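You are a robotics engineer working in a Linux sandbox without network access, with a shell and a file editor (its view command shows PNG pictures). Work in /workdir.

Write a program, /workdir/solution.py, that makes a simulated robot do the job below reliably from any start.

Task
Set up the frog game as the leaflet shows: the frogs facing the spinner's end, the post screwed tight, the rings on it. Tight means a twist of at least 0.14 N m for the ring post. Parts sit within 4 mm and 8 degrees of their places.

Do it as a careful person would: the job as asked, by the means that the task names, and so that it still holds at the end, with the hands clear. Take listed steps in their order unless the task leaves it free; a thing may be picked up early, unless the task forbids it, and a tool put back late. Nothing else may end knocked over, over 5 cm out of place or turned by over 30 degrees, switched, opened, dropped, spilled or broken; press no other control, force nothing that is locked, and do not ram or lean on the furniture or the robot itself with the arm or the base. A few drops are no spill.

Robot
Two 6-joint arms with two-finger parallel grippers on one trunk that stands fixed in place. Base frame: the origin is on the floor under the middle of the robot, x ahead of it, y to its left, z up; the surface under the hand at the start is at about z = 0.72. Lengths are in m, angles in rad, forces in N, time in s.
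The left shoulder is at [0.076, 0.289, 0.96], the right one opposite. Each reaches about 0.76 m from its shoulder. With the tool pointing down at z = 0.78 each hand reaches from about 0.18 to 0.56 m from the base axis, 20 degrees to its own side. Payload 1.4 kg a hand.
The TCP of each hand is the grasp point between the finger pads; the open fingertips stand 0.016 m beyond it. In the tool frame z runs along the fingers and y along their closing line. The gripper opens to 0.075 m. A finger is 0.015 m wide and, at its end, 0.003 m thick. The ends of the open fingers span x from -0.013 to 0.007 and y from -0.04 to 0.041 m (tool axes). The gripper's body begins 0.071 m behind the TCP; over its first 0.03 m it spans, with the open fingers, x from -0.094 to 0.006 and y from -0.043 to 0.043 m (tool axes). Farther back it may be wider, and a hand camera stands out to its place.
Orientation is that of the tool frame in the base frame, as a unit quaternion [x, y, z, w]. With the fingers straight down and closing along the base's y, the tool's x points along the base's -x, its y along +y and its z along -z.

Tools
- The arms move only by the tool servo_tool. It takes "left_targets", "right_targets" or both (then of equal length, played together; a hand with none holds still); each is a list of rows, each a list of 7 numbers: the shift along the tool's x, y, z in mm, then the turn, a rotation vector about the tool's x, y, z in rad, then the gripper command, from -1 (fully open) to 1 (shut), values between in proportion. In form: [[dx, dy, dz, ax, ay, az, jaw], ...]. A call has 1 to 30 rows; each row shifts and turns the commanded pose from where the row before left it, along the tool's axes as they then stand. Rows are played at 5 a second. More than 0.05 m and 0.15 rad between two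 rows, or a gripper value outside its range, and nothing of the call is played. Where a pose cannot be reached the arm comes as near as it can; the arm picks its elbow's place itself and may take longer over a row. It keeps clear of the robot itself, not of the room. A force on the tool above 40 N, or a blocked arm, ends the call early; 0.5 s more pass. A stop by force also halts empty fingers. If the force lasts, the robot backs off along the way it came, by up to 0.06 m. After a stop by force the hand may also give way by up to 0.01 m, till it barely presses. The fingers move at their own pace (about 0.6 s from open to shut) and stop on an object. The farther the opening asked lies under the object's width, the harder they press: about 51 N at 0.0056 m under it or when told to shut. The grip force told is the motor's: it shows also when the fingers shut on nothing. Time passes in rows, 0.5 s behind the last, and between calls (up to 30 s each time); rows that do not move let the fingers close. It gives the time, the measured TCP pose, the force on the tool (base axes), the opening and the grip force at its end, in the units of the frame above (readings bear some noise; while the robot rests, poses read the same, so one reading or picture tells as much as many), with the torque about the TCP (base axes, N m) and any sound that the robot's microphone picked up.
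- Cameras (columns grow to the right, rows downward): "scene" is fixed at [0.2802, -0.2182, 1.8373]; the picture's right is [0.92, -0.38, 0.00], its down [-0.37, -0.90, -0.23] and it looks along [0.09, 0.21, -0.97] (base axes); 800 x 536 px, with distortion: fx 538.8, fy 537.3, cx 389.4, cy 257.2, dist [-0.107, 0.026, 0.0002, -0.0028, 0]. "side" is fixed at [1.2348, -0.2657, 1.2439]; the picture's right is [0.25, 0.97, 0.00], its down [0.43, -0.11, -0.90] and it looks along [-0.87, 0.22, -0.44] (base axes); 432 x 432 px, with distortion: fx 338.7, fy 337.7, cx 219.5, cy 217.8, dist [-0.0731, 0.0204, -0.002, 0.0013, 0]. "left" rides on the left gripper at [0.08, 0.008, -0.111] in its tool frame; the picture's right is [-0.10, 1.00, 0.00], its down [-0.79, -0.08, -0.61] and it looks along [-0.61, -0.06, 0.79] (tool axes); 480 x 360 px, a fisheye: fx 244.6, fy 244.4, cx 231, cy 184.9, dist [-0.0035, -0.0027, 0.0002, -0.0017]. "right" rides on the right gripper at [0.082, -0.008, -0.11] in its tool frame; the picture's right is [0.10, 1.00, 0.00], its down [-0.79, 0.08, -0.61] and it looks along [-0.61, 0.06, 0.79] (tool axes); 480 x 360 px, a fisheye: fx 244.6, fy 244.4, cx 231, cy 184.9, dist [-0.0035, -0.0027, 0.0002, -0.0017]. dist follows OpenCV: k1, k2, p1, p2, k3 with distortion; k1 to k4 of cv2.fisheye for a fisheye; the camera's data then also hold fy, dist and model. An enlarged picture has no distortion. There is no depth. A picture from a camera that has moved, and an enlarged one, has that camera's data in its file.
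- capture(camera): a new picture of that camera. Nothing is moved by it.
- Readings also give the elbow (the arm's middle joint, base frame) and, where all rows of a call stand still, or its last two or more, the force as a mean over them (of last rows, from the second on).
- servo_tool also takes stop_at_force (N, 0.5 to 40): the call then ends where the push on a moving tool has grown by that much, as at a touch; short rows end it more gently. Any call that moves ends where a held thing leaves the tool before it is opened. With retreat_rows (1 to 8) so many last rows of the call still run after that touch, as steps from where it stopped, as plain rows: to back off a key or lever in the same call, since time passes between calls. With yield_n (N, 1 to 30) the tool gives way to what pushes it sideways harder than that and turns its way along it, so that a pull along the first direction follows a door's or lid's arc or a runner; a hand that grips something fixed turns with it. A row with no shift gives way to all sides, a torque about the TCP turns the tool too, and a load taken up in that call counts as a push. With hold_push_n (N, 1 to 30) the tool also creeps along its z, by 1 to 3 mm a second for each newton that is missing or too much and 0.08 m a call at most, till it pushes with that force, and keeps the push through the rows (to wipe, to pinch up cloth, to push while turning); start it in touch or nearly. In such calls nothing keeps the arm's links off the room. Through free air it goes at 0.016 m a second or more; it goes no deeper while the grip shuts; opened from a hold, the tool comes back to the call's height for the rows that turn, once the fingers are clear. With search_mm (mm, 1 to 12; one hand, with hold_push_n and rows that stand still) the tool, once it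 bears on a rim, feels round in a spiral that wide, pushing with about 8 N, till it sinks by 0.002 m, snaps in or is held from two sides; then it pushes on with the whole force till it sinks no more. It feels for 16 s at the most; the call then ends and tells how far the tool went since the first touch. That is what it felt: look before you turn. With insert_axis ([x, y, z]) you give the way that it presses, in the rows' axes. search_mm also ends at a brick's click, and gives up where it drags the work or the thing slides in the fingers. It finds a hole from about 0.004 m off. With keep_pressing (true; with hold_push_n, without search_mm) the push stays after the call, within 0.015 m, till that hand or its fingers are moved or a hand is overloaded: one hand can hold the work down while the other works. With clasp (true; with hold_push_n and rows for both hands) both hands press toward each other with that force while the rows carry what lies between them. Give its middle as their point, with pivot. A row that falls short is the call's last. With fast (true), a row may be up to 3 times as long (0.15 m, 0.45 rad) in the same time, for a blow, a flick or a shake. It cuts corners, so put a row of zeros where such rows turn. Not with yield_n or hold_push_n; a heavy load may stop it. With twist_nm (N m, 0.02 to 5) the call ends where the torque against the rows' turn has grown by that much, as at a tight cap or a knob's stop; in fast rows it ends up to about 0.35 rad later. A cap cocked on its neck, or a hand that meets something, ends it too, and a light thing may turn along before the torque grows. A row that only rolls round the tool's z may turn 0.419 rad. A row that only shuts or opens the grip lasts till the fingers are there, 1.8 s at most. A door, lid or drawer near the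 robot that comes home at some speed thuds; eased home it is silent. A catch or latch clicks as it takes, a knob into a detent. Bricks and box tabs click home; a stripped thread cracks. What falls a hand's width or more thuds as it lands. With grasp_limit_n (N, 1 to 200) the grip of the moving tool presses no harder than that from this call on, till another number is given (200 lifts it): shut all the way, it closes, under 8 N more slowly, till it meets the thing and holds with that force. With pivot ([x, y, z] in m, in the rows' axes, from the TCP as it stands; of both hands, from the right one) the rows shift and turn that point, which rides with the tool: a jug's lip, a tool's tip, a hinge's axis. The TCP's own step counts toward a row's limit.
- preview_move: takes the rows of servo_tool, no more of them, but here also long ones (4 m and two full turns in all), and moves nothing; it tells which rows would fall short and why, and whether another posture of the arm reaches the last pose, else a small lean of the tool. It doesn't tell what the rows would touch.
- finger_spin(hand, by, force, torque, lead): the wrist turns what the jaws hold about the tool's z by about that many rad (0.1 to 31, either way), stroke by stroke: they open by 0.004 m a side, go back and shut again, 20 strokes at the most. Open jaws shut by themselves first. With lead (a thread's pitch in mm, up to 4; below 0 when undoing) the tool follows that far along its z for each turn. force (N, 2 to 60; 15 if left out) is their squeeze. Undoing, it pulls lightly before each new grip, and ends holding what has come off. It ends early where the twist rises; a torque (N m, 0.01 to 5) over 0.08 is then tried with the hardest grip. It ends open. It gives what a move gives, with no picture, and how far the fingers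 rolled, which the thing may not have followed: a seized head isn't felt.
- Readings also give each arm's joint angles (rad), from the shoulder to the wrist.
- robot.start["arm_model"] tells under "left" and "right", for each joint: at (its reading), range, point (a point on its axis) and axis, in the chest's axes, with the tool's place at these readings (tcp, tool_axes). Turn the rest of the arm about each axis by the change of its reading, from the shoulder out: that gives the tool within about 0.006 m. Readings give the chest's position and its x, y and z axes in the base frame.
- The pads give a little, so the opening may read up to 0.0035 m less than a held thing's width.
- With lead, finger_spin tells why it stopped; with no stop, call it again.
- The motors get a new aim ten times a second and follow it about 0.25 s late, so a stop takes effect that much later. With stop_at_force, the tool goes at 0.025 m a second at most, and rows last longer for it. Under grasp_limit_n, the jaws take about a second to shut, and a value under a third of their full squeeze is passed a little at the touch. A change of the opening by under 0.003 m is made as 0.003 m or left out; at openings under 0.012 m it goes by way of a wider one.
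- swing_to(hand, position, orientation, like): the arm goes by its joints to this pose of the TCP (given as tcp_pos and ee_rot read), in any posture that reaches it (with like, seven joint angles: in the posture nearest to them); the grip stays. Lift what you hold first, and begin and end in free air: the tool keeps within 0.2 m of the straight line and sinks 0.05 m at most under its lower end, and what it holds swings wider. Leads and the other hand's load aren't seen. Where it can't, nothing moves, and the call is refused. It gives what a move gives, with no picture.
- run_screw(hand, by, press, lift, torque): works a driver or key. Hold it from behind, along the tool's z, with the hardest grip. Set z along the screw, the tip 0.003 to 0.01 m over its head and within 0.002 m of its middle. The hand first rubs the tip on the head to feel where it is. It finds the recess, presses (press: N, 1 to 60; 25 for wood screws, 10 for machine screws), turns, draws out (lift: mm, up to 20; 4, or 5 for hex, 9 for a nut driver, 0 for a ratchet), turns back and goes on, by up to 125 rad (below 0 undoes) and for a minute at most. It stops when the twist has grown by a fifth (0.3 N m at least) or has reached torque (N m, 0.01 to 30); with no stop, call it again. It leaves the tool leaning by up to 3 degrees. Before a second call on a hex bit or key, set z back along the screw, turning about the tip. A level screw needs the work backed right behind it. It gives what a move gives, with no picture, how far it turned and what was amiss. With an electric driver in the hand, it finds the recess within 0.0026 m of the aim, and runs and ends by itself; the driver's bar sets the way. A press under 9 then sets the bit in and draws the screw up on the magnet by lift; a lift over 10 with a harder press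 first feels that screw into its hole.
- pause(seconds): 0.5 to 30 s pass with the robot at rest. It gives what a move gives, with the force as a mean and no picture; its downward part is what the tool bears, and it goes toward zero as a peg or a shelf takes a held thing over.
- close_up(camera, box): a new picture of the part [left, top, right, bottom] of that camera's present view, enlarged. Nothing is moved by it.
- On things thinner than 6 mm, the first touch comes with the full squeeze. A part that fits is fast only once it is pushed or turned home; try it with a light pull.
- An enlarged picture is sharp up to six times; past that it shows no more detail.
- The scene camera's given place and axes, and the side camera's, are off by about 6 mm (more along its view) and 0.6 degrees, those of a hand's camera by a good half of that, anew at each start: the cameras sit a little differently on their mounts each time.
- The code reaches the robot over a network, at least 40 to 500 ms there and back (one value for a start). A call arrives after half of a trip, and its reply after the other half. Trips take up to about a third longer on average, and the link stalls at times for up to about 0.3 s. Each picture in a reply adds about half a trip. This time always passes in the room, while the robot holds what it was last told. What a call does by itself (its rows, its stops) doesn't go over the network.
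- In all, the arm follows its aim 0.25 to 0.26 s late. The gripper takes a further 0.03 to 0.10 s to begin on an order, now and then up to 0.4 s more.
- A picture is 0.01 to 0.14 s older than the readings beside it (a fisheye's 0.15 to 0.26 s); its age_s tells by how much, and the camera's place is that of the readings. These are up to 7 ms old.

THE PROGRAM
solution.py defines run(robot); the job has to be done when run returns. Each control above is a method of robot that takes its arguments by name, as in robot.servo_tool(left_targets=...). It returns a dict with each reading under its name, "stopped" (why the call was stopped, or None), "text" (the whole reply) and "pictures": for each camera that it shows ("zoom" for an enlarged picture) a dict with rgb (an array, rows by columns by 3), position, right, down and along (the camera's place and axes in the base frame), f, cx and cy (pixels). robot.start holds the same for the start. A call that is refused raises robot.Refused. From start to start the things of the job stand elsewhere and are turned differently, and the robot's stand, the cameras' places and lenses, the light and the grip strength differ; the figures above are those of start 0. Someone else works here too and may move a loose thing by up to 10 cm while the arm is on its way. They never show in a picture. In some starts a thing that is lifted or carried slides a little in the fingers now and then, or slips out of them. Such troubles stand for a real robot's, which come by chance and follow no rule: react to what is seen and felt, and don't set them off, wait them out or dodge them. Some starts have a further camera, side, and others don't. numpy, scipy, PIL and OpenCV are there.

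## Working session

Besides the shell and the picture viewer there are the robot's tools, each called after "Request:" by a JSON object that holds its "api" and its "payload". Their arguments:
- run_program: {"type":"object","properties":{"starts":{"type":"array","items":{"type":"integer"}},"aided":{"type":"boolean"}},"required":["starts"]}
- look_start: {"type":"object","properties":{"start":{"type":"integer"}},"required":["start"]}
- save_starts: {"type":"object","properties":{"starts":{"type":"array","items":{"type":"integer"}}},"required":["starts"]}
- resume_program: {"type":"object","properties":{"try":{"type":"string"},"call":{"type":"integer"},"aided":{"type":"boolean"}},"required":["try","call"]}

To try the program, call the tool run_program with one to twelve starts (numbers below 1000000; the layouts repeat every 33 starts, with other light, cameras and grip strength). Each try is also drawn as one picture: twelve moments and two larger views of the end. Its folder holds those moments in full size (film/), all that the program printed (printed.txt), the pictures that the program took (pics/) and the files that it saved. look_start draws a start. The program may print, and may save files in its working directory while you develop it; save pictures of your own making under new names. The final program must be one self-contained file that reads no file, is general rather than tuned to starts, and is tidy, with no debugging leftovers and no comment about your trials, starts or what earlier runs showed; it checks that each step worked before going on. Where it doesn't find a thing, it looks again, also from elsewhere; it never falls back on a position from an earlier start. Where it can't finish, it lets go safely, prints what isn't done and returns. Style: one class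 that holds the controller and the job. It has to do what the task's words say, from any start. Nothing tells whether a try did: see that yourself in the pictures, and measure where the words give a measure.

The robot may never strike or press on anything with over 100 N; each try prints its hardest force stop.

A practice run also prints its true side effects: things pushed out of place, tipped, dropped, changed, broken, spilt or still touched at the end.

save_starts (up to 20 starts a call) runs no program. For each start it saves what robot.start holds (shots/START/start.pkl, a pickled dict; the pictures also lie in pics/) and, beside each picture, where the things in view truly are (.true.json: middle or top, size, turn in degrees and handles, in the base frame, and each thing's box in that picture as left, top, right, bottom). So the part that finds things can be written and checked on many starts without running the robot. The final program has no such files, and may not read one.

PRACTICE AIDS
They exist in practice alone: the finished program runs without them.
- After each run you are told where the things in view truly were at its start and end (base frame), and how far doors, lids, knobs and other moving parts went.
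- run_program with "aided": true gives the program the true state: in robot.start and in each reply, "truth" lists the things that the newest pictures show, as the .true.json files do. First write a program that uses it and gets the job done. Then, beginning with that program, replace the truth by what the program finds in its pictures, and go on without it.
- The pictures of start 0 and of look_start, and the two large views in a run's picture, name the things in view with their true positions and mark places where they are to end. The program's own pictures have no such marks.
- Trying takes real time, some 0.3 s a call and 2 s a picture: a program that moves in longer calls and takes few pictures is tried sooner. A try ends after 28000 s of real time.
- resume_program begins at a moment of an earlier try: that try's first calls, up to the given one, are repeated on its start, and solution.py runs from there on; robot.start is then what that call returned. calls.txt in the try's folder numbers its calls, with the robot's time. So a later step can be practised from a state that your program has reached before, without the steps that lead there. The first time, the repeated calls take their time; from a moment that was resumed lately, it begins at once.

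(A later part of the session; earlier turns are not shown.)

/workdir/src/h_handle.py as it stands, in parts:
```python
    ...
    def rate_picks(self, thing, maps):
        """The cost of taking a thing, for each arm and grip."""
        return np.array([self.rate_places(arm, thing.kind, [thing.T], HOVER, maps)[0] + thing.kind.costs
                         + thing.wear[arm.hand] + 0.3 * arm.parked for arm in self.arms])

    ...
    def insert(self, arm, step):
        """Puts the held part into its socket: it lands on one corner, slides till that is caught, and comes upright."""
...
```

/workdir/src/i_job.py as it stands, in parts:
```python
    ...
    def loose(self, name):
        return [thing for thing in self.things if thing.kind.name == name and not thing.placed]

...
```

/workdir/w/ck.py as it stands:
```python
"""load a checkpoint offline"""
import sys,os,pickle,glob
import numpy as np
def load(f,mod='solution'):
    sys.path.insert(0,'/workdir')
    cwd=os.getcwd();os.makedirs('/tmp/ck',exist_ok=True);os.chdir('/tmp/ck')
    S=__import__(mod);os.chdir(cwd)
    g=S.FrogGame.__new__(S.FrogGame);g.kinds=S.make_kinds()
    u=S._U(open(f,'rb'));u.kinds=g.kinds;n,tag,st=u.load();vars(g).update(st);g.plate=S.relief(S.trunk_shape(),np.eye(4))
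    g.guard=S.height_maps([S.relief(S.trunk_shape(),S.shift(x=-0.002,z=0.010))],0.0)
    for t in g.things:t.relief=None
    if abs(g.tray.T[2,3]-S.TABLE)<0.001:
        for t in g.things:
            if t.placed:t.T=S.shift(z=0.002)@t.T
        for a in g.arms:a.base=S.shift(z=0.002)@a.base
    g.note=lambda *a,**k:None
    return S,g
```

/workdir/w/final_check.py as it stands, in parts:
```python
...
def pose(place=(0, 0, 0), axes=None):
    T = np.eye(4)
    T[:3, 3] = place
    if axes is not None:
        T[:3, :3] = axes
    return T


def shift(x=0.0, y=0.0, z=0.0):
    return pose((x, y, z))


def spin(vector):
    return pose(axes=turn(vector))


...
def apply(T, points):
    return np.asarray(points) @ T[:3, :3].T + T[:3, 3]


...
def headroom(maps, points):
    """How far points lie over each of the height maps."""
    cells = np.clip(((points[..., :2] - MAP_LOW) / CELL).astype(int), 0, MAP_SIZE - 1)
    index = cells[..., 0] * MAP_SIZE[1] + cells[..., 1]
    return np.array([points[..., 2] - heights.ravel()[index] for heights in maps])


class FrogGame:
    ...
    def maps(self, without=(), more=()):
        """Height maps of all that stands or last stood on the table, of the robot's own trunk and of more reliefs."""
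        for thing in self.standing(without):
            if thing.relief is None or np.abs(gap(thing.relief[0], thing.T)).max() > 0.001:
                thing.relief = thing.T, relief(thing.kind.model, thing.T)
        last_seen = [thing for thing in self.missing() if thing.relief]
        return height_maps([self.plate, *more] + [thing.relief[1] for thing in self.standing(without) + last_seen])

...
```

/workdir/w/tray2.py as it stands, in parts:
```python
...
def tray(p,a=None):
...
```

View /workdir/w/m.png

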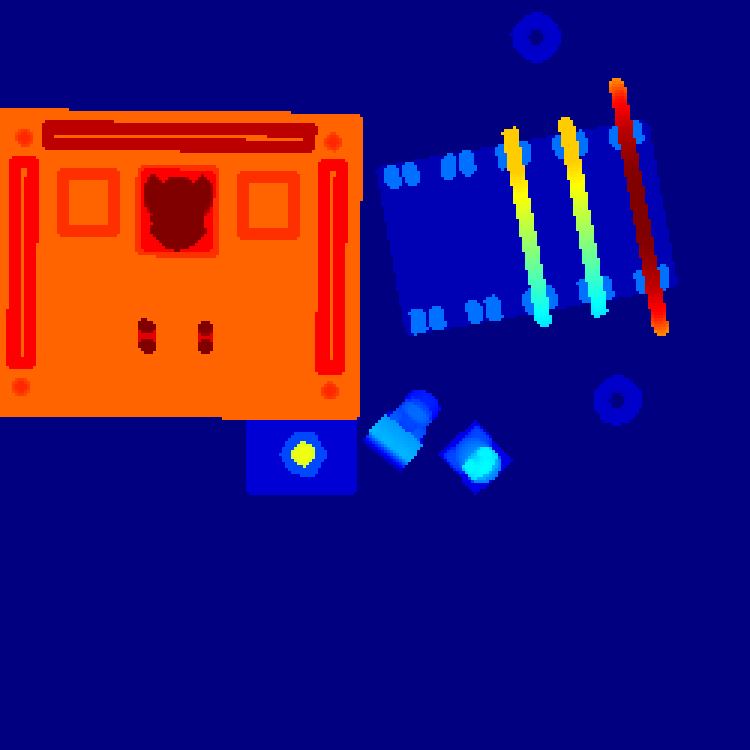

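```bash
cd /workdir; cat src/c_vision.py; sed -n 95,266p src/a_geom.py
```

```text
# ---------------------------------------------------------------- pictures

def camera_told(picture):
    axes = Rotation.from_matrix(np.array([picture['right'], picture['down'], picture['along']]).T).as_matrix()
    return pose(picture['position'], axes)


def make_view(picture, camera):
    """A pinhole picture with its camera's pose and a colour space in which edges are looked for."""
    rgb = np.ascontiguousarray(picture['rgb'], np.uint8)
    lab = cv2.cvtColor(cv2.GaussianBlur(rgb.astype(np.float32) / 255, (0, 0), 0.7), cv2.COLOR_RGB2LAB)
    return Record(lab=lab, f=float(picture['f']), centre=np.array([picture['cx'], picture['cy']], float),
                  camera=camera, size=np.array(rgb.shape[1::-1]), cache={})


def zoom_box(lens, points):
    """The box to enlarge so that it takes in these points, which are given in the frame of the lens's camera."""
    size = np.array(lens['rgb'].shape[1::-1], float)
    off = np.linalg.norm(points[:, :2], axis=1, keepdims=True) + 1e-9
    if lens.get('model') == 'fisheye':
        radius, form = np.arctan2(off, points[:, 2:]), np.ones(2)
    else:
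        radius, form = np.minimum(off / np.maximum(points[:, 2:], 0.05), 1.3), size / size[1]
    radius = radius * (1 + lens['dist'][0] * radius ** 2 + lens['dist'][1] * radius ** 4)
    uv = np.clip(lens['f'] * radius * points[:, :2] / off + [lens['cx'], lens['cy']], 0, size)
    half = np.clip(np.max(np.ptp(uv, axis=0) / form), size[0] / form[0] / 6, size[1] - 2) * form / 2
    middle = np.clip((uv.min(0) + uv.max(0)) / 2, half + 0.5, size - half - 0.5)
    return [float(v) for v in np.r_[middle - half, middle + half]]


def project(view, points):
    return view.f * points[..., :2] / np.maximum(points[..., 2:], 1e-3) + view.centre


def ramp(value, zero, one):
    return np.clip((value - zero) / (one - zero), 0, 1)


HUES = {'wood': (64, 16), 'green': (145, 26), 'blue': (284, 22), 'red': (32, 16), 'yellow': (88, 16),
        'brass': (88, 20), 'pale': (82, 22)}  # the middle and half width in degrees


def likeness(lab, stuff):
    """How well colours suit a material, from 0 to 1."""
    light, chroma = lab[..., 0], np.hypot(lab[..., 1], lab[..., 2])
    strength = chroma / (light + 12)
    if stuff == 'black':
        return np.maximum(ramp(light, 48, 34), ramp(chroma, 24, 14))
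    if stuff == 'mouth':
        return ramp(light, 48, 34) * ramp(lab[..., 1] - 0.7 * lab[..., 2], -1, 3)
    if stuff == 'steel':
        return 0.5 + 0.5 * ramp(strength, 0.4, 0.2)
    hue, width = HUES[stuff]
    off = np.abs(wrap(np.degrees(np.arctan2(lab[..., 2], lab[..., 1])) - hue, 360))
    return ramp(off, width + 10, width) * ramp(strength, 0.14, 0.30)


def seen_edges(view, model, T, screens=()):
    """The edges of the model at T as they would lie in the picture; screens are models, with poses, in the way.

    Samples weigh the more, the fewer others run the same way.
    """
    eye, world = view.camera[:3, 3], T
    T = inverse(view.camera) @ T
    edges = outline(model, inverse(T)[:3, 3])
    points = apply(T, edges.points)
    uv = project(view, points)
    keep = (points[:, 2] > 0.02) & np.all((uv > 4) & (uv < view.size - 5), axis=1)
    ahead = apply(world, edges.points)
    ahead += 3 * MM * unit(eye - ahead)
    for other, U in screens:
        back = inverse(U)
        keep[keep] = ~hidden(other, apply(back, ahead[keep]), apply(back, eye), 0.7 * MM)
    points, uv = points[keep], uv[keep]
    along = unit(project(view, points + 1e-4 * edges.along[keep] @ T[:3, :3].T) - uv)
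    normal = along[:, ::-1] * [1, -1]
    out = project(view, points + 1e-4 * edges.out[keep] @ T[:3, :3].T) - uv
    normal *= np.where(np.sum(normal * out, 1) < 0, -1, 1)[:, None]
    ways = ((normal @ [1, 1j]) ** 2)[:, None] ** np.arange(4)
    weight = np.maximum((ways @ (ways.conj().sum(0) * (1, 1.5, 1, 0.5))).real / 4 + 6, 6) ** -0.7
    return Record(points=edges.points[keep], uv=uv, normal=normal, kind=edges.kind[keep], stuff=edges.stuff[keep],
                  weight=weight / max(weight.sum(), 1e-9), share=len(uv) / max(len(keep), 1))


def edge_candidates(view, edges, reach):
    """Up to four colour steps across each edge sample: their offsets in pixels and how likely each is."""
    steps = np.arange(-reach - 4, reach + 5, dtype=np.float32)
    profile = 0
    for side in (-2, -1, 0, 1, 2):
        uv = (edges.uv + side * edges.normal[:, ::-1] * [1, -1])[:, None] + steps[:, None] * edges.normal[:, None]
        profile = profile + cv2.remap(view.lab, uv.astype(np.float32), None, cv2.INTER_LINEAR,
                                      borderMode=cv2.BORDER_REPLICATE) / 5
    slope = (profile[:, 2:] - profile[:, :-2]) / 2
    size = np.linalg.norm(slope, axis=2)
    before, here, after = size[:, 2:-4], size[:, 3:-3], size[:, 4:-2]
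    like = np.zeros(profile.shape[:2], np.float32)
    for index in np.unique(edges.stuff):
        like[edges.stuff == index] = likeness(profile[edges.stuff == index], STUFFS[index])
    inside = np.maximum(like[:, :-8], like[:, 2:-6])
    outside = np.minimum(like[:, 8:], like[:, 6:-2])
    shiny = edges.stuff[:, None] == STUFFS.index('steel')
    crease = (np.where(shiny | (slope[:, 3:-3, 0] < 0), 1.0, 0.6) * (0.04 + 0.96 * np.maximum(inside, outside))
              * (0.45 + 0.55 * np.minimum(inside, outside)))
    suits = np.where(edges.kind[:, None], (0.04 + 0.96 * inside) * (1 - 0.35 * outside), crease)
    worth = np.where((here > before) & (here >= after), suits * ramp(here, 0.5, 1.2) * here / (here + 2.0), 0)
    offset = steps[4:-4] + 0.5 * (before - after) / np.minimum(before - 2 * here + after, -1e-6)
    best = np.argsort(-worth, axis=1)[:, :4]
    worth = np.take_along_axis(worth, best, 1)
    return np.where(worth > 0, np.take_along_axis(offset, best, 1), 0), worth


def edge_slopes(view, T, points, normal):
    """How far edge points move across their edges, in pixels, for a nudge of the model."""
    q = apply(T, points)
    across = np.c_[normal, -np.sum(normal * q[:, :2], 1) / q[:, 2]] * (view.f / q[:, 2:]) @ T[:3, :3]
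    return np.c_[across, np.cross(points, across)]


def spread(shifts, turns):
    """Information matrix for the given uncertainties in mm and degrees."""
    return np.diag(1 / np.r_[np.broadcast_to(shifts, 3) * MM, np.broadcast_to(turns, 3) * DEG] ** 2)


NO_FIT = Record(T=None, support=0.0, count=0, share=0.0)
KNOWN = 0.6                    # the share of its edges by which a thing counts as seen
BLURS = (6, 4, 2.5, 1.4, 0.8)  # how far off an edge may lie, in pixels, from one round of a fit to the next


def refine(view, model, T, prior, trust, screens=(), blurs=BLURS):
    """Pulls the model at T onto the picture's edges, held to the pose prior by the information trust.

    All outlines may seem to swell or shrink a little, so that a thing's apparent width says little of its distance.
    """
    result = Record(**{**vars(NO_FIT), 'T': T})
    back = inverse(view.camera)
    pixel = pixel_size(view, apply(T, (model.low + model.high) / 2))
    held, swell = np.diag(np.full(7, (pixel / (0.25 * MM)) ** 2)), 0.0
    held[:6, :6] = trust
    for blur in np.unique(np.maximum(blurs, min(0.4 * MM / pixel, 2.0)))[::-1]:
        edges = seen_edges(view, model, T, screens)
        if len(edges.uv) < 8:
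            return result
        offset, worth = edge_candidates(view, edges, int(2.5 * blur + 2))
        scale = 1 / (0.35 * (1 + len(edges.uv) / 20) ** 0.5 * max(1.0, blur)) ** 2
        for _ in range(4):
            moved = np.sum((project(view, apply(back @ T, edges.points)) - edges.uv) * edges.normal, 1)
            miss = offset - (moved + swell * edges.kind)[:, None]
            pull = worth * np.exp(-0.5 * (miss / blur) ** 2)
            weight = pull.sum(1) / (pull.sum(1) + 0.15)
            miss = np.sum(pull * miss, 1) / (pull.sum(1) + 1e-9)
            J = np.c_[edge_slopes(view, back @ T, edges.points, edges.normal), edges.kind]
            step = np.linalg.solve(scale * (J.T * weight) @ J + held,
                                   scale * J.T @ (weight * miss) + held @ np.r_[gap(T, prior), -swell])
            T, swell = nudge(T, step[:6]), swell + step[6]
        result = Record(T=T, support=float(edges.weight @ np.minimum(pull.max(1) / 0.45, 1)), count=len(miss),
                        share=edges.share)
    return result


def edge_map(view, scale, stuff, sector):
    """Strength of the edges that face one of 16 ways and have the material behind them, in a shrunk picture."""
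    if (scale, stuff, sector) in view.cache:
        return view.cache[scale, stuff, sector]
    if scale not in view.cache:
        lab = cv2.resize(view.lab, None, fx=1 / scale, fy=1 / scale, interpolation=cv2.INTER_AREA)
        gx, gy = cv2.Sobel(lab, cv2.CV_32F, 1, 0) / 8, cv2.Sobel(lab, cv2.CV_32F, 0, 1) / 8
        view.cache[scale] = lab, np.sum(gx * gx, 2), np.sum(gx * gy, 2), np.sum(gy * gy, 2)
    lab, xx, xy, yy = view.cache[scale]
    if (scale, stuff) not in view.cache:
        view.cache[scale, stuff] = likeness(lab, STUFFS[stuff]).astype(np.float32)
    c, s = float(np.cos(sector * np.pi / 8)), float(np.sin(sector * np.pi / 8))
    square = np.maximum(c * c * xx + 2 * c * s * xy + s * s * yy, 0)
    size = np.sqrt(square)
    inside, outside = [cv2.warpAffine(view.cache[scale, stuff], np.float32([[1, 0, d * c], [0, 1, d * s]]),
                                      lab.shape[1::-1]) for d in (1.5, -1.5)]
    worth = size / (size + 3) * (square / (xx + yy + 0.3)) ** 3 * (0.05 + 0.95 * inside) * (1 - 0.4 * outside)
    view.cache[scale, stuff, sector] = cv2.GaussianBlur(worth, (0, 0), 0.7)
    return view.cache[scale, stuff, sector]


def slide(view, model, T, reach, scale, screens=(), most=200):
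    """Slides the model's edges over the picture by up to reach pixels; gives the best score and that pose."""
    edges = seen_edges(view, model, T, screens)
    if len(edges.uv) < 8:
        return 0.0, T
    r = int(np.ceil(reach / scale))
    votes = np.zeros((2 * r + 1, 2 * r + 1), np.float32)
    chosen = np.unique(np.linspace(0, len(edges.uv) - 1, most).astype(int))
    sectors = np.round(np.arctan2(edges.normal[:, 1], edges.normal[:, 0]) * 8 / np.pi).astype(int) % 16
    cells = np.round((edges.uv + 0.5) / scale - 0.5).astype(int)
    weights = edges.weight[chosen] / edges.weight[chosen].mean()
    for weight, (stuff, sector, u, v) in zip(weights.tolist(), np.c_[edges.stuff, sectors, cells][chosen].tolist()):
        worth = edge_map(view, scale, stuff, sector)
        part = worth[max(v - r, 0):v + r + 1, max(u - r, 0):u + r + 1]
        top, left = max(r - v, 0), max(r - u, 0)
        votes[top:top + part.shape[0], left:left + part.shape[1]] += weight * part
    v, u = np.unravel_index(np.argmax(votes), votes.shape)
    depth = apply(inverse(view.camera) @ T, edges.points.mean(0))[2]
    way = view.camera[:3, :2] @ [u - r, v - r] * scale * depth / view.f
    return float(votes[v, u]) / (len(chosen) + 15), pose(way) @ T


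def pixel_size(view, point):
    return max(apply(inverse(view.camera), point)[2], 0.05) / view.f


def framed(view, points, margin):
    """Which points lie in the picture, at least margin (m) from its border."""
    points = apply(inverse(view.camera), points)
    uv = project(view, points)
    return np.minimum(uv, view.size - uv).min(-1) * np.maximum(points[..., 2], 0) / view.f > margin


def on_level(view, point, height):
    """Where the camera's ray through a point meets a height."""
    eye = view.camera[:3, 3]
    return eye + (point - eye) * (height - eye[2]) / min(point[2] - eye[2], -1e-3)


def turned(T, angles, about=(0, 0, 0)):
    """T turned by each of the angles (degrees) about the upright through one of its points."""
    point = apply(T, about)
    return [pose(point) @ spin(Z * angle * DEG) @ pose(-point) @ T for angle in angles]


def in_frame(trust, T):
    """An information matrix in base axes, restated in the axes of T."""
    axes = np.kron(np.eye(2), T[:3, :3])
    return axes.T @ trust @ axes


def hunt(view, model, guesses, reach, trust, screens=(), step=0.0, level=True):
    """The best fit of a model within reach (m) of any of the guesses, which lie step degrees apart.

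    With level, the model keeps the height of its guess till the last refinement.
    """
    middle, size = (model.low + model.high) / 2, np.linalg.norm(model.high - model.low)
    places = np.array([apply(guess, middle) for guess in guesses])
    pixel = pixel_size(view, places[0])
    screens = [(other, U) for other, U in screens if passes(
        other, apply(inverse(U), places), apply(inverse(U), view.camera[:3, 3]), reach + size / 2).any()]
    coarse = int(np.clip(round(min(size / pixel, 1.2 * view.size[1]) / 42), 2, 6))
    fine = (coarse + 1) // 2

    def slid(guess, pixels, scale):
        score, T = slide(view, model, guess, pixels, scale, screens)
        place = apply(T, middle)
        return score, pose(on_level(view, place, apply(guess, middle)[2]) - place) @ T if level else T

    tries = sorted((slid(guess, reach / pixel, coarse) for guess in guesses), key=lambda t: -t[0])
    tries = [max((slid(U, 2 * coarse, fine) for U in turned(T, {-step / 3, 0, step / 3}, middle)), key=lambda t: t[0])
             for score, T in tries[:4] if score >= 0.7 * tries[0][0]]
    blurs = [blur for blur in BLURS if blur <= 2 * fine]
    fits = [refine(view, model, T, T, in_frame(trust, T), screens, blurs)
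            for score, T in tries if score >= 0.75 * max(t[0] for t in tries)]
    return max(fits, key=lambda fit: fit.support * fit.count / (fit.count + 20))


def seeds(view, stuff, radius, screens):
    """Rays (base axes) to the likeliest spots, outside the screens, for a thing of this material and size."""
    pixel = (view.camera[2, 3] - TABLE) / view.f / max(-view.camera[2, 2], 0.5)
    if stuff == 'steel':
        slopes = [cv2.Sobel(view.lab[..., 0], cv2.CV_32F, k, 1 - k) / 8 for k in (0, 1)]
        grey = cv2.erode(likeness(view.lab, stuff).astype(np.float32) * 2 - 1, np.ones((9, 9), np.uint8))
        worth = grey * ramp(np.hypot(*slopes), 0.8, 2.5) * 2
    else:
        worth = likeness(view.lab, stuff).astype(np.float32) ** 2
    for corners in (apply(inverse(view.camera) @ T, hull) for model, T in screens for hull in model.hulls):
        if corners[:, 2].min() > 0.02:
            hull = cv2.convexHull(np.clip(project(view, corners), -9e3, 9e3).astype(np.int32))
            cv2.fillConvexPoly(worth, hull, 0)
            cv2.polylines(worth, [hull], True, 0, int(6 * MM / pixel) + 1)
    worth = cv2.resize(worth, None, fx=0.25, fy=0.25, interpolation=cv2.INTER_AREA)
    blob, wide = [cv2.GaussianBlur(worth, (0, 0), radius / pixel / k) for k in (8, 2)]
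    worth = blob - wide
    size = int(radius / pixel / 4) * 2 + 1
    v, u = np.nonzero((worth == cv2.dilate(worth, np.ones((size, size), np.uint8))) & (worth > 0.08))
    order = np.argsort(-worth[v, u])
    return np.c_[(np.c_[u, v][order] * 4 + 1.5 - view.centre) / view.f, np.ones(len(u))] @ view.camera[:3, :3].T



def around(points, margin):
    """The points, and more at a margin round each."""
    return (np.reshape(points, (-1, 1, 3)) + margin * np.r_[np.eye(3), -np.eye(3)]).reshape(-1, 3)


# ---------------------------------------------------------------- shapes (built in mm, kept in m)

def edge_rows(points, along, side_a, side_b, radius, stuff):
    """Edge samples: place, tangent, the normals of the two faces that meet there, rounding and material."""
    rows = np.zeros((len(points), 14))
    rows[:, 0:3], rows[:, 3:6], rows[:, 6:9], rows[:, 9:12] = points, along, side_a, side_b
    rows[:, 12], rows[:, 13] = radius, STUFFS.index(stuff)
    return rows


def spaced(a, b, pitch):
    length = np.linalg.norm(b - a)
    count = max(1, int(round((length - 1.0) / pitch)))
    end = min(0.8 / length, 0.3)
    return a + (end + (1 - 2 * end) * (np.arange(count) + 0.5) / count)[:, None] * (b - a)


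def block(corners, stuff, bevel=0.6, pitch=2.0, edges=True):
    """A convex solid with its sharp edges."""
    corners = np.asarray(corners, float)
    hull = ConvexHull(corners)
    planes = hull.equations[np.unique(hull.equations.round(4), axis=0, return_index=True)[1]]
    rows = []
    on = np.abs(corners @ planes[:, :3].T + planes[:, 3]) < 1e-3
    for i, j in itertools.combinations(range(len(planes)) if edges else (), 2):
        ends = corners[on[:, i] & on[:, j]]
        a, b = planes[i, :3], planes[j, :3]
        if len(ends) < 2 or a @ b > 0.9:
            continue
        along = unit(np.cross(a, b))
        ends = ends[np.argsort(ends @ along)]
        rows.append(edge_rows(spaced(ends[0], ends[-1], pitch) - bevel * (a + b) / (1 + a @ b),
                              along, a, b, bevel, stuff))
    return Record(planes=planes, corners=corners[hull.vertices], rows=rows, stuff=stuff)


def box(x, y, z, stuff, **how):
    return block(list(itertools.product(x, y, z)), stuff, **how)


def circle(middle, radius, count, axis=Z, phase=0.0):
    a = phase + np.arange(count) * 2 * np.pi / count
    first = X if abs(axis[0]) < 0.5 else Y
    out = np.outer(np.cos(a), first) + np.outer(np.sin(a), np.cross(axis, first))
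    return np.asarray(middle, float) + radius * out, out


def rim(middle, radius, stuff, axis=Z, slope=0.0, bevel=0.0, pitch=2.0):
    """A round edge between a flat face with normal axis and a wall; a negative radius makes it a hole's."""
    points, out = circle(middle, abs(radius) - np.sign(radius) * bevel,
                         max(10, int(2 * np.pi * abs(radius) / pitch)), axis)
    wall = unit(np.sign(radius) * out + slope * axis)
    rows = [edge_rows(points - bevel * axis, np.cross(axis, out), axis, wall, bevel, stuff)]
    return Record(planes=None, corners=None, rows=rows, stuff=stuff)


def rod(a, b, radius, stuff, pitch=1.5):
    """A cylinder, of which the two flanks are seen."""
    a, b = np.asarray(a, float), np.asarray(b, float)
    axis = unit(b - a)
    solid = block(np.r_[circle(a, radius, 12, axis)[0], circle(b, radius, 12, axis)[0]], stuff, edges=False)
    solid.rows = [edge_rows(spaced(a, b, pitch), side * axis, 0, 0, radius, stuff) for side in (1, -1)]
    return solid


def shape(pieces, eggs=()):
    """Joins pieces to one model and drops the edges that lie buried or between level faces."""
    solids = [p for p in pieces if p.planes is not None]
    kept = []
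    for piece in pieces:
        if not piece.rows:
            continue
        rows = np.concatenate(piece.rows)
        a, b, radius = rows[:, 6:9], rows[:, 9:12], rows[:, 12:13]
        sharp = rows[:, 0:3] + radius * (a + b) / (1 + np.sum(a * b, 1, keepdims=True))
        probes = [sharp + 0.2 * d for d in (a + b, a - b, b - a)]
        keep = np.ones(len(rows), bool)
        for other in solids:
            if other is piece or piece.planes is None:
                continue
            out, on_a, on_b = [(p @ other.planes[:, :3].T + other.planes[:, 3]).max(1) < 0 for p in probes]
            foot = out & (on_a != on_b) & (other.stuff != piece.stuff)
            keep &= foot | ~(out | on_a | on_b)
            wall = np.where(on_a[:, None], b, a)
            rows[foot, 0:3], rows[foot, 12] = sharp[foot], 0
            rows[foot, 6:9], rows[foot, 9:12] = wall[foot], 0
        kept.append(rows[keep])
    rows = np.concatenate(kept) if kept else np.zeros((0, 14))
    rows[:, [0, 1, 2, 12]] *= MM
    planes = np.concatenate([s.planes for s in solids]) * [1, 1, 1, MM]
    eggs = [(np.asarray(middle) * MM, turn(X * lean * DEG) * np.asarray(radii) * MM, STUFFS.index(stuff))
            for middle, radii, lean, stuff in eggs]
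    hulls = [s.corners * MM for s in solids] + [m + np.r_[A.T, -A.T] for m, A, _ in eggs]
    corners = np.concatenate(hulls)
    return Record(rows=rows, planes=planes, eggs=eggs, hulls=hulls, corners=corners, creases=True,
                  starts=np.cumsum([0] + [len(s.planes) for s in solids[:-1]]),
                  low=corners.min(0), high=corners.max(0))


def passes(model, points, eye, margin):
    """Which lines of sight from the eye to the points pass within margin of the model's bounds."""
    rays = eye - points + 1e-9
    a, b = (model.low - margin - points) / rays, (model.high + margin - points) / rays
    return np.maximum(np.minimum(a, b).max(-1), 0) < np.minimum(np.maximum(a, b).min(-1), 1)


def hidden(model, points, eye, margin):
    """Which points the model, grown by margin, hides from the eye (all in the model's frame)."""
    result = passes(model, points, eye, 3 * MM)
    if not result.any():
        return result
    points = points[result]
    rays = eye - points
    height = points @ model.planes[:, :3].T + (model.planes[:, 3] - margin)
    rate = rays @ model.planes[:, :3].T + 1e-12
    cut = -height / rate
    enter = np.maximum.reduceat(np.where(rate < 0, cut, 0), model.starts, axis=1)
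    leave = np.minimum.reduceat(np.where(rate > 0, cut, 1), model.starts, axis=1)
    hit = (np.maximum(enter, 0) < np.minimum(leave, 1)).any(1)
    if model.eggs:
        squash = np.linalg.inv([axes.T for _, axes, _ in model.eggs])
        p, d = (points - np.array([middle for middle, _, _ in model.eggs])[:, None]) @ squash, rays @ squash
        pp, pd, dd = [np.einsum('ijk,ijk->ij', *pair) for pair in ((p, p), (p, d), (d, d))]
        t = np.clip(-pd / dd, 0, 1)
        hit |= (pp + t * (2 * pd + t * dd) < 0.94).any(0)
    result[result] = hit
    return result


def outline(model, eye):
    """The edges of a model that the eye sees: points, tangents, the way out of the solid, kind and material.

    Kind 0 is a crease between two faces in view, kind 1 an edge with something else behind or under it.
    """
    rows = model.rows
    middle, along, a, b, radius = rows[:, 0:3], rows[:, 3:6], rows[:, 6:9], rows[:, 9:12], rows[:, 12:13]
    view = unit(eye - middle)
    see_a, see_b = np.sum(view * a, 1), np.sum(view * b, 1)
    flank, foot = ~a.any(1), a.any(1) & ~b.any(1)
    out = unit(cross(along, view))
    crease = (see_a > 0.04) & (see_b > 0.04)
    lead = np.where(crease[:, None], (b - a) * np.where(a[:, 2:] >= b[:, 2:], 1, -1), a + b)
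    lead[foot] = a[foot]
    out *= np.where(np.sum(out * lead, 1) < 0, -1, 1)[:, None]
    shade = unit(a * (1 - a[:, 2:]) + b * (1 - b[:, 2:]))
    points = middle + radius * np.where(crease[:, None], shade, out)
    keep = (flank | (see_a > 0.04) | (see_b > 0.04)) & (np.abs(np.sum(view * along, 1)) < 0.97)
    keep &= ~crease | model.creases
    parts = [(points[keep], along[keep], out[keep], ~crease[keep], rows[keep, 13].astype(int))]
    for centre, axes, stuff in model.eggs:
        e = np.linalg.solve(axes, eye - centre)
        far = np.linalg.norm(e)
        first = unit(cross(e, X + 0.3 * Y))
        t = np.linspace(0, 2 * np.pi, int(np.linalg.norm(axes) / MM * 2.2), endpoint=False)[:, None]
        ring = np.cos(t) * first + np.sin(t) * cross(e / far, first)
        ball = e / far ** 2 + ring * np.sqrt(1 - 1 / far ** 2)
        parts.append((centre + ball @ axes.T, unit(cross(e, ring) @ axes.T), unit(ball @ np.linalg.inv(axes)),
                      np.ones(len(t), bool), np.full(len(t), stuff)))
    points, along, out, kind, stuff = [np.concatenate(column) for column in zip(*parts)]
    keep = ~hidden(model, points + unit(eye - points) * 0.5 * MM, eye, -0.3 * MM)
    return Record(points=points[keep], along=along[keep], out=out[keep], kind=kind[keep], stuff=stuff[keep])


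STUFFS = ['wood', 'pale', 'green', 'blue', 'red', 'yellow', 'brass', 'mouth', 'steel', 'black']
```

```bash
cd /workdir && for f in runs/0[4-6]*/trace.txt; do awk -v f=$f '/\] plan /{p=($0~/rough=True/)?$4" "$5:""} /at grip/{i=$5} /\] shut /{if(p!="")print f,p,i,$4}' $f; done; cat w/full.py | head -70
```

```text
runs/054_start17/trace.txt spinner hand=left index=259 width=19.2
runs/054_start17/trace.txt spinner hand=right index=330 width=33.3
runs/057_start19/trace.txt post hand=right index=1956 width=10.5
runs/058_start38/trace.txt post hand=right index=660 width=10.0
runs/058_start39/trace.txt small frog index=736 width=28.8
runs/059_start38/trace.txt post hand=right index=660 width=10.4
runs/061_start24/trace.txt small frog index=473 width=30.8
runs/061_start25/trace.txt large frog index=304 width=43.2
from stress import *
def tilt(p):return np.degrees(np.arccos(-(p.thing.T@p.thing.kind.grips[p.grip])[2,2]))
def full(s):
    t0=time.time();g.home=g.tray.T;out=[f'{(g.tray.T[:2,3]*1e3).round()}'];bad=0
    for k in range(4):
        p=g.plan_drag()
        if p is None:break
        g.tray.T=dragged(g.tray.T,p.point,p.way);out.append(f"DRAG{p.arm.hand[0]}{np.linalg.norm(p.way)*1e3:.0f}")
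    if k:out.append(f'{((g.tray.T-g.home)[:2,3]*1e3).round()} {np.degrees(gap(g.home,g.tray.T)[5]):.0f}')
    for i,row in enumerate(STEPS):
        for _ in range(5 if not g.deck.placed else 0):
            p=g.plan_rescue()
            if p is None:break
            out.append(f'RESCUE {p.thing.kind.name}');p.thing.T=p.rest
        step=g.make_step(*row);txt='';loose=g.loose(row[0])
        if not loose:continue
        for k in range(4):
            plan=min((g.plan(t,step) for t in loose),key=lambda p:p.cost)
            if not np.isfinite(plan.cost):
                maps=g.maps([plan.thing]);bad+=1
                txt+='['+''.join(a.hand[0] for a,p in zip(g.arms,g.rate_picks(plan.thing,maps)) if np.isfinite(p).any())+''.join(a.hand[0].upper() for a,p in zip(g.arms,g.rate_step(step,maps)) if np.isfinite(p).any())+f' {(apply(plan.thing.T,step.kind.middle)[:2]*1e3).round()}]';break
            txt+=f"{plan.arm.hand[0]}{plan.cost:.0f}/{tilt(plan):.0f}"+'R'*int(step.kind.costs[plan.grip]>=ROUGH)
            if plan.rest is None:break
            plan.thing.T=plan.rest;txt+='>';loose=[plan.thing]
        if plan.cost>4.5 or 'R' in txt or '-v' in sys.argv:out.append(row[0][:2]+':'+txt)
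        plan.thing.T=step.base.T@step.seat;plan.thing.placed=True
    print(s,'BAD' if bad else 'ok',f'{time.time()-t0:.0f}s',' '.join(out),flush=True)
if __name__=='__main__':
    for s in eval(sys.argv[2]):
        rng=np.random.default_rng(s)
        for a in g.arms:a.offsets=rng.normal(0,1,6)*[0.005,0.01,0.005,0.05,0.02,0.05]
        (world if sys.argv[1]=='real' else random_world)(s);full(s)
```

```bash
cd /workdir && cat w/stress.py; ls shots | tr '\n' ' '
```

```text
"""random layouts like the observed ones"""
from plan import *
from scipy.spatial import cKDTree
def dense(t):
    pts=[]
    for h in t.kind.model.hulls:
        c=cv2.convexHull((apply(t.T,h)[:,:2]*1e3).astype(np.float32))[:,0]
        for a,b in zip(c,np.roll(c,1,0)):pts+=list(np.linspace(a,b,int(np.linalg.norm(a-b)/3)+2))
    return np.array(pts)
LOOSE=['large frog','small frog','small frog','post','spinner']+['ring']*4
def random_world(seed):
    rng=np.random.default_rng(seed);s=seed%12
    g.things=[];[g.add(n,T) for n,T in W[s] if n not in LOOSE]
    g.tray=g.things[0];g.deck=g.things[1];g.tray.T=shift(z=0.722-g.tray.T[2,3])@g.tray.T;g.add("stand",g.deck.T)
    c=np.array([rng.uniform(0.41,0.575),rng.uniform(-0.01,0.165)]);d=c-g.tray.T[:2,3]
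    for t in g.things:t.T=shift(*d)@t.T
    D=np.concatenate([dense(t) for t in g.things]);maps=g.maps()
    for n in LOOSE:
        k=g.kinds[n]
        while True:
            p=c+[rng.uniform(-0.19,0.2),rng.uniform(-0.48,-0.05)]
            if np.linalg.norm(p-(0.076,-0.289))>0.65 or p[0]<0.22:continue
            T=pose((*p,TABLE))@spin(Z*rng.uniform(0,7))@shift(*-apply(k.rests[0],k.middle)[:2])@k.rests[0]
            t=Record(kind=k,T=T);e=dense(t)
            if cKDTree(D).query(e)[0].min()>21 and headroom(maps,np.r_[p,TABLE+0.001])[0]>0:break
        g.add(n,T);D=np.r_[D,e]
    g.mark_mat()
if __name__=='__main__':
    for s in eval(sys.argv[1]):
        random_world(s);out=[]
        for t in g.things:
            if t.kind.name in LOOSE:
                maps=g.maps([t])
                c=min((g.rate_places(a,t.kind,[t.T],HOVER,maps)+t.kind.costs).min() for a in g.arms)
                if c>5.5:out.append(f'{t.kind.name} {c:.1f} {(apply(t.T,t.kind.middle)[:2]*1e3).round()}')
        print(s,(g.tray.T[:2,3]*1e3).round(),out,flush=True)
0 1 10 11 2 3 4 5 6 7 8 9 
```

```bash
cd /workdir && cat w/plan.py | head -30; cat > w/drop.py <<'E'
"""drop small parts near their source in real checkpoints and see whether a plan exists"""
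import sys,glob,time;sys.path.insert(0,'/workdir/w')
from ck import *
name=sys.argv[1];tag={'large frog':8,'small frog':9,'spinner':11,'post':6,'ring':15,'leg':2}[name];N=int(sys.argv[2])
files=sorted(glob.glob(f'/workdir/runs/06*/ck_*_{tag}_*.pkl')+glob.glob(f'/workdir/runs/05[6-9]*/ck_*_{tag}_*.pkl'))
seen={};[seen.setdefault(int(f.split('_start')[1].split('/')[0])%33,f) for f in files[::-1]]
S=None;tot=bad=rough=0;rng=np.random.default_rng(0);t0=time.time()
for lay,f in sorted(seen.items()):
    S,g=load(f);g.in_vain=[]
    for t in g.things:t.wear={h:np.zeros(len(t.kind.grips)) for h in S.HANDS}
    L=[t for t in g.loose(name) if not t.lost]
    if not L:continue
    th=L[0];k=th.kind;T0=th.T;maps=g.maps([th]);out=''
    for i in range(N):
        for _ in range(200):
            poses=(k.rests+k.falls);rest=poses[rng.integers(len(poses))]
            p=T0[:2,3]+rng.normal(0,0.04,2)+rng.uniform(0,0.7)*(g.tray.T[:2,3]-T0[:2,3])*rng.integers(2)
            T=S.pose((*p,S.TABLE))@S.spin(S.Z*rng.uniform(0,7))@S.shift(*-S.apply(rest,k.middle)[:2])@rest
            if S.headroom(maps,S.apply(T,k.skin)*(1,1,0)+(0,0,S.TABLE+0.001))[0].min()>0 and p[0]>0.22:break
        th.T=T;pk=g.rate_picks(th,maps);tot+=1
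        if not np.isfinite(pk).any():
            bad+=1
            o=[t for t in g.things if t.kind.name in S.SMALL_PARTS and not t.placed and t is not th and np.isfinite(g.rate_picks(th,g.maps([th,t]))).any()]
            b=[t for t in g.things if t.kind.name in S.BOARDS and not t.placed]
            out+=f' X{(p*1e3).round()}r{[r is rest for r in poses].index(True)}'+'N'*bool(o)+'B'*bool(np.isfinite(g.rate_picks(th,g.maps([th]+b))).any())
        elif pk.min()>S.ROUGH+2:rough+=1
    print(lay,(g.tray.T[:2,3]*1e3).round(),out,flush=True)
print(name,'total',tot,'bad',bad,'rough',rough,f'{time.time()-t0:.0f}s')
E
export OMP_NUM_THREADS=1; python3 w/drop.py "small frog" 12 > w/o1.txt & python3 w/drop.py "large frog" 12 > w/o2.txt; wait; cat w/o1.txt w/o2.txt
```

```text
import sys,time;sys.path[:0]=['dev','w']
from fit import *
class R:pass
r=R();r.start=pickle.load(open('shots/0/start.pkl','rb'));g=FrogGame(r)
g.note=lambda *a,**k:None
W=pickle.load(open('w/worlds.pkl','rb'))
def world(s):
    g.things=[];[g.add(n,T) for n,T in W[s]]
    g.tray=g.things[0];g.deck=g.things[1];g.tray.T=shift(z=0.722-g.tray.T[2,3])@g.tray.T;g.add("stand",g.deck.T)
    g.mark_mat()
def job(s,only=None,first=0):
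    out=[];t0=time.time()
    for i,row in enumerate(STEPS):
        step=g.make_step(*row);txt=''
        loose=[t for t in g.things if t.kind is step.kind and not t.placed]
        if not loose:continue
        plan=Record(thing=loose[0])
        if only is None or i in only:
          for k in range(4):
            plan=min((g.plan(t,step) for t in loose),key=lambda p:p.cost)
            if not np.isfinite(plan.cost):
                maps=g.maps([plan.thing])
                txt+='['+''.join(a.hand[0] for a in g.arms if np.isfinite(g.rate_places(a,step.kind,[plan.thing.T],HOVER,maps)).any())+''.join(a.hand[0].upper() for a,p in zip(g.arms,g.rate_step(step,maps)) if np.isfinite(p).any())+']';break
            txt+=f"{plan.arm.hand[0]}{plan.cost:.0f}/{np.degrees(np.arccos(-(plan.thing.T@step.kind.grips[plan.grip])[2,2])):.0f}"
            if plan.rest is None:break
            plan.thing.T=plan.rest;txt+='>'
          out.append(row[0][:2]+':'+txt)
        plan.thing.T=step.base.T@step.place;plan.thing.placed=True
    print(s,f'{time.time()-t0:.0f}s',' '.join(out),flush=True)
if __name__=='__main__':
1 [465.  37.] 
2 [472.  83.] 
3 [418.  97.]  X[237. -42.]r4 X[223. -73.]r2N X[ 239. -118.]r4N
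4 [489.  80.]  X[ 690. -324.]r1 X[ 656. -309.]r3B X[ 677. -392.]r5
5 [487. 147.]  X[ 472. -166.]r2NB
6 [490.  11.]  X[351.  29.]r3 X[366.  77.]r5
7 [497. 158.]  X[ 522. -164.]r5B
8 [451.  95.]  X[ 390. -146.]r3B
9 [464.  -6.]  X[ 500. -162.]r3
10 [487.  29.] 
11 [517. -12.] 
18 [447.  70.]  X[ 426. -298.]r4N
19 [466. 100.] 
20 [475. 150.]  X[ 668. -226.]r2 X[ 654. -280.]r3 X[ 567. -199.]r3B X[ 590. -280.]r4B X[ 661. -245.]r5
21 [468. 145.]  X[397. -14.]r3
22 [489.  53.]  X[ 469. -113.]r2 X[ 422. -102.]r2 X[450. -91.]r5 X[ 458. -110.]r1
23 [477. 139.]  X[ 844. -287.]r3 X[ 717. -232.]r1 X[ 795. -314.]r4 X[ 715. -289.]r2 X[ 827. -347.]r2 X[ 764. -278.]r5 X[ 739. -227.]r4 X[ 792. -262.]r5 X[ 743. -272.]r4 X[ 777. -266.]r5
24 [524.  82.] 
25 [443. 108.]  X[380. -47.]r5N
small frog total 228 bad 34 rough 3 48s
1 [465.  39.] 
2 [472.  86.] 
3 [417.  99.] 
4 [490.  81.]  X[ 554. -105.]r1
5 [486. 148.] 
6 [489.  13.] 
7 [496. 157.] 
8 [449.  96.] 
9 [464.  -6.]  X[241. -94.]r1
10 [486.  30.] 
11 [516. -10.]  X[ 461. -166.]r1
18 [448.  70.]  X[ 497. -183.]r5B X[484. -89.]r3 X[ 501. -153.]r2B
19 [466. 100.]  X[417. -64.]r2 X[418. -86.]r2 X[410. -69.]r2B X[412. -55.]r5
20 [475. 150.] 
21 [468. 145.] 
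22 [487.  54.]  X[ 438. -226.]r2NB
23 [478. 138.]  X[ 550. -119.]r4
24 [524.  85.] 
25 [443. 108.] 
large frog total 228 bad 12 rough 2 46s
```

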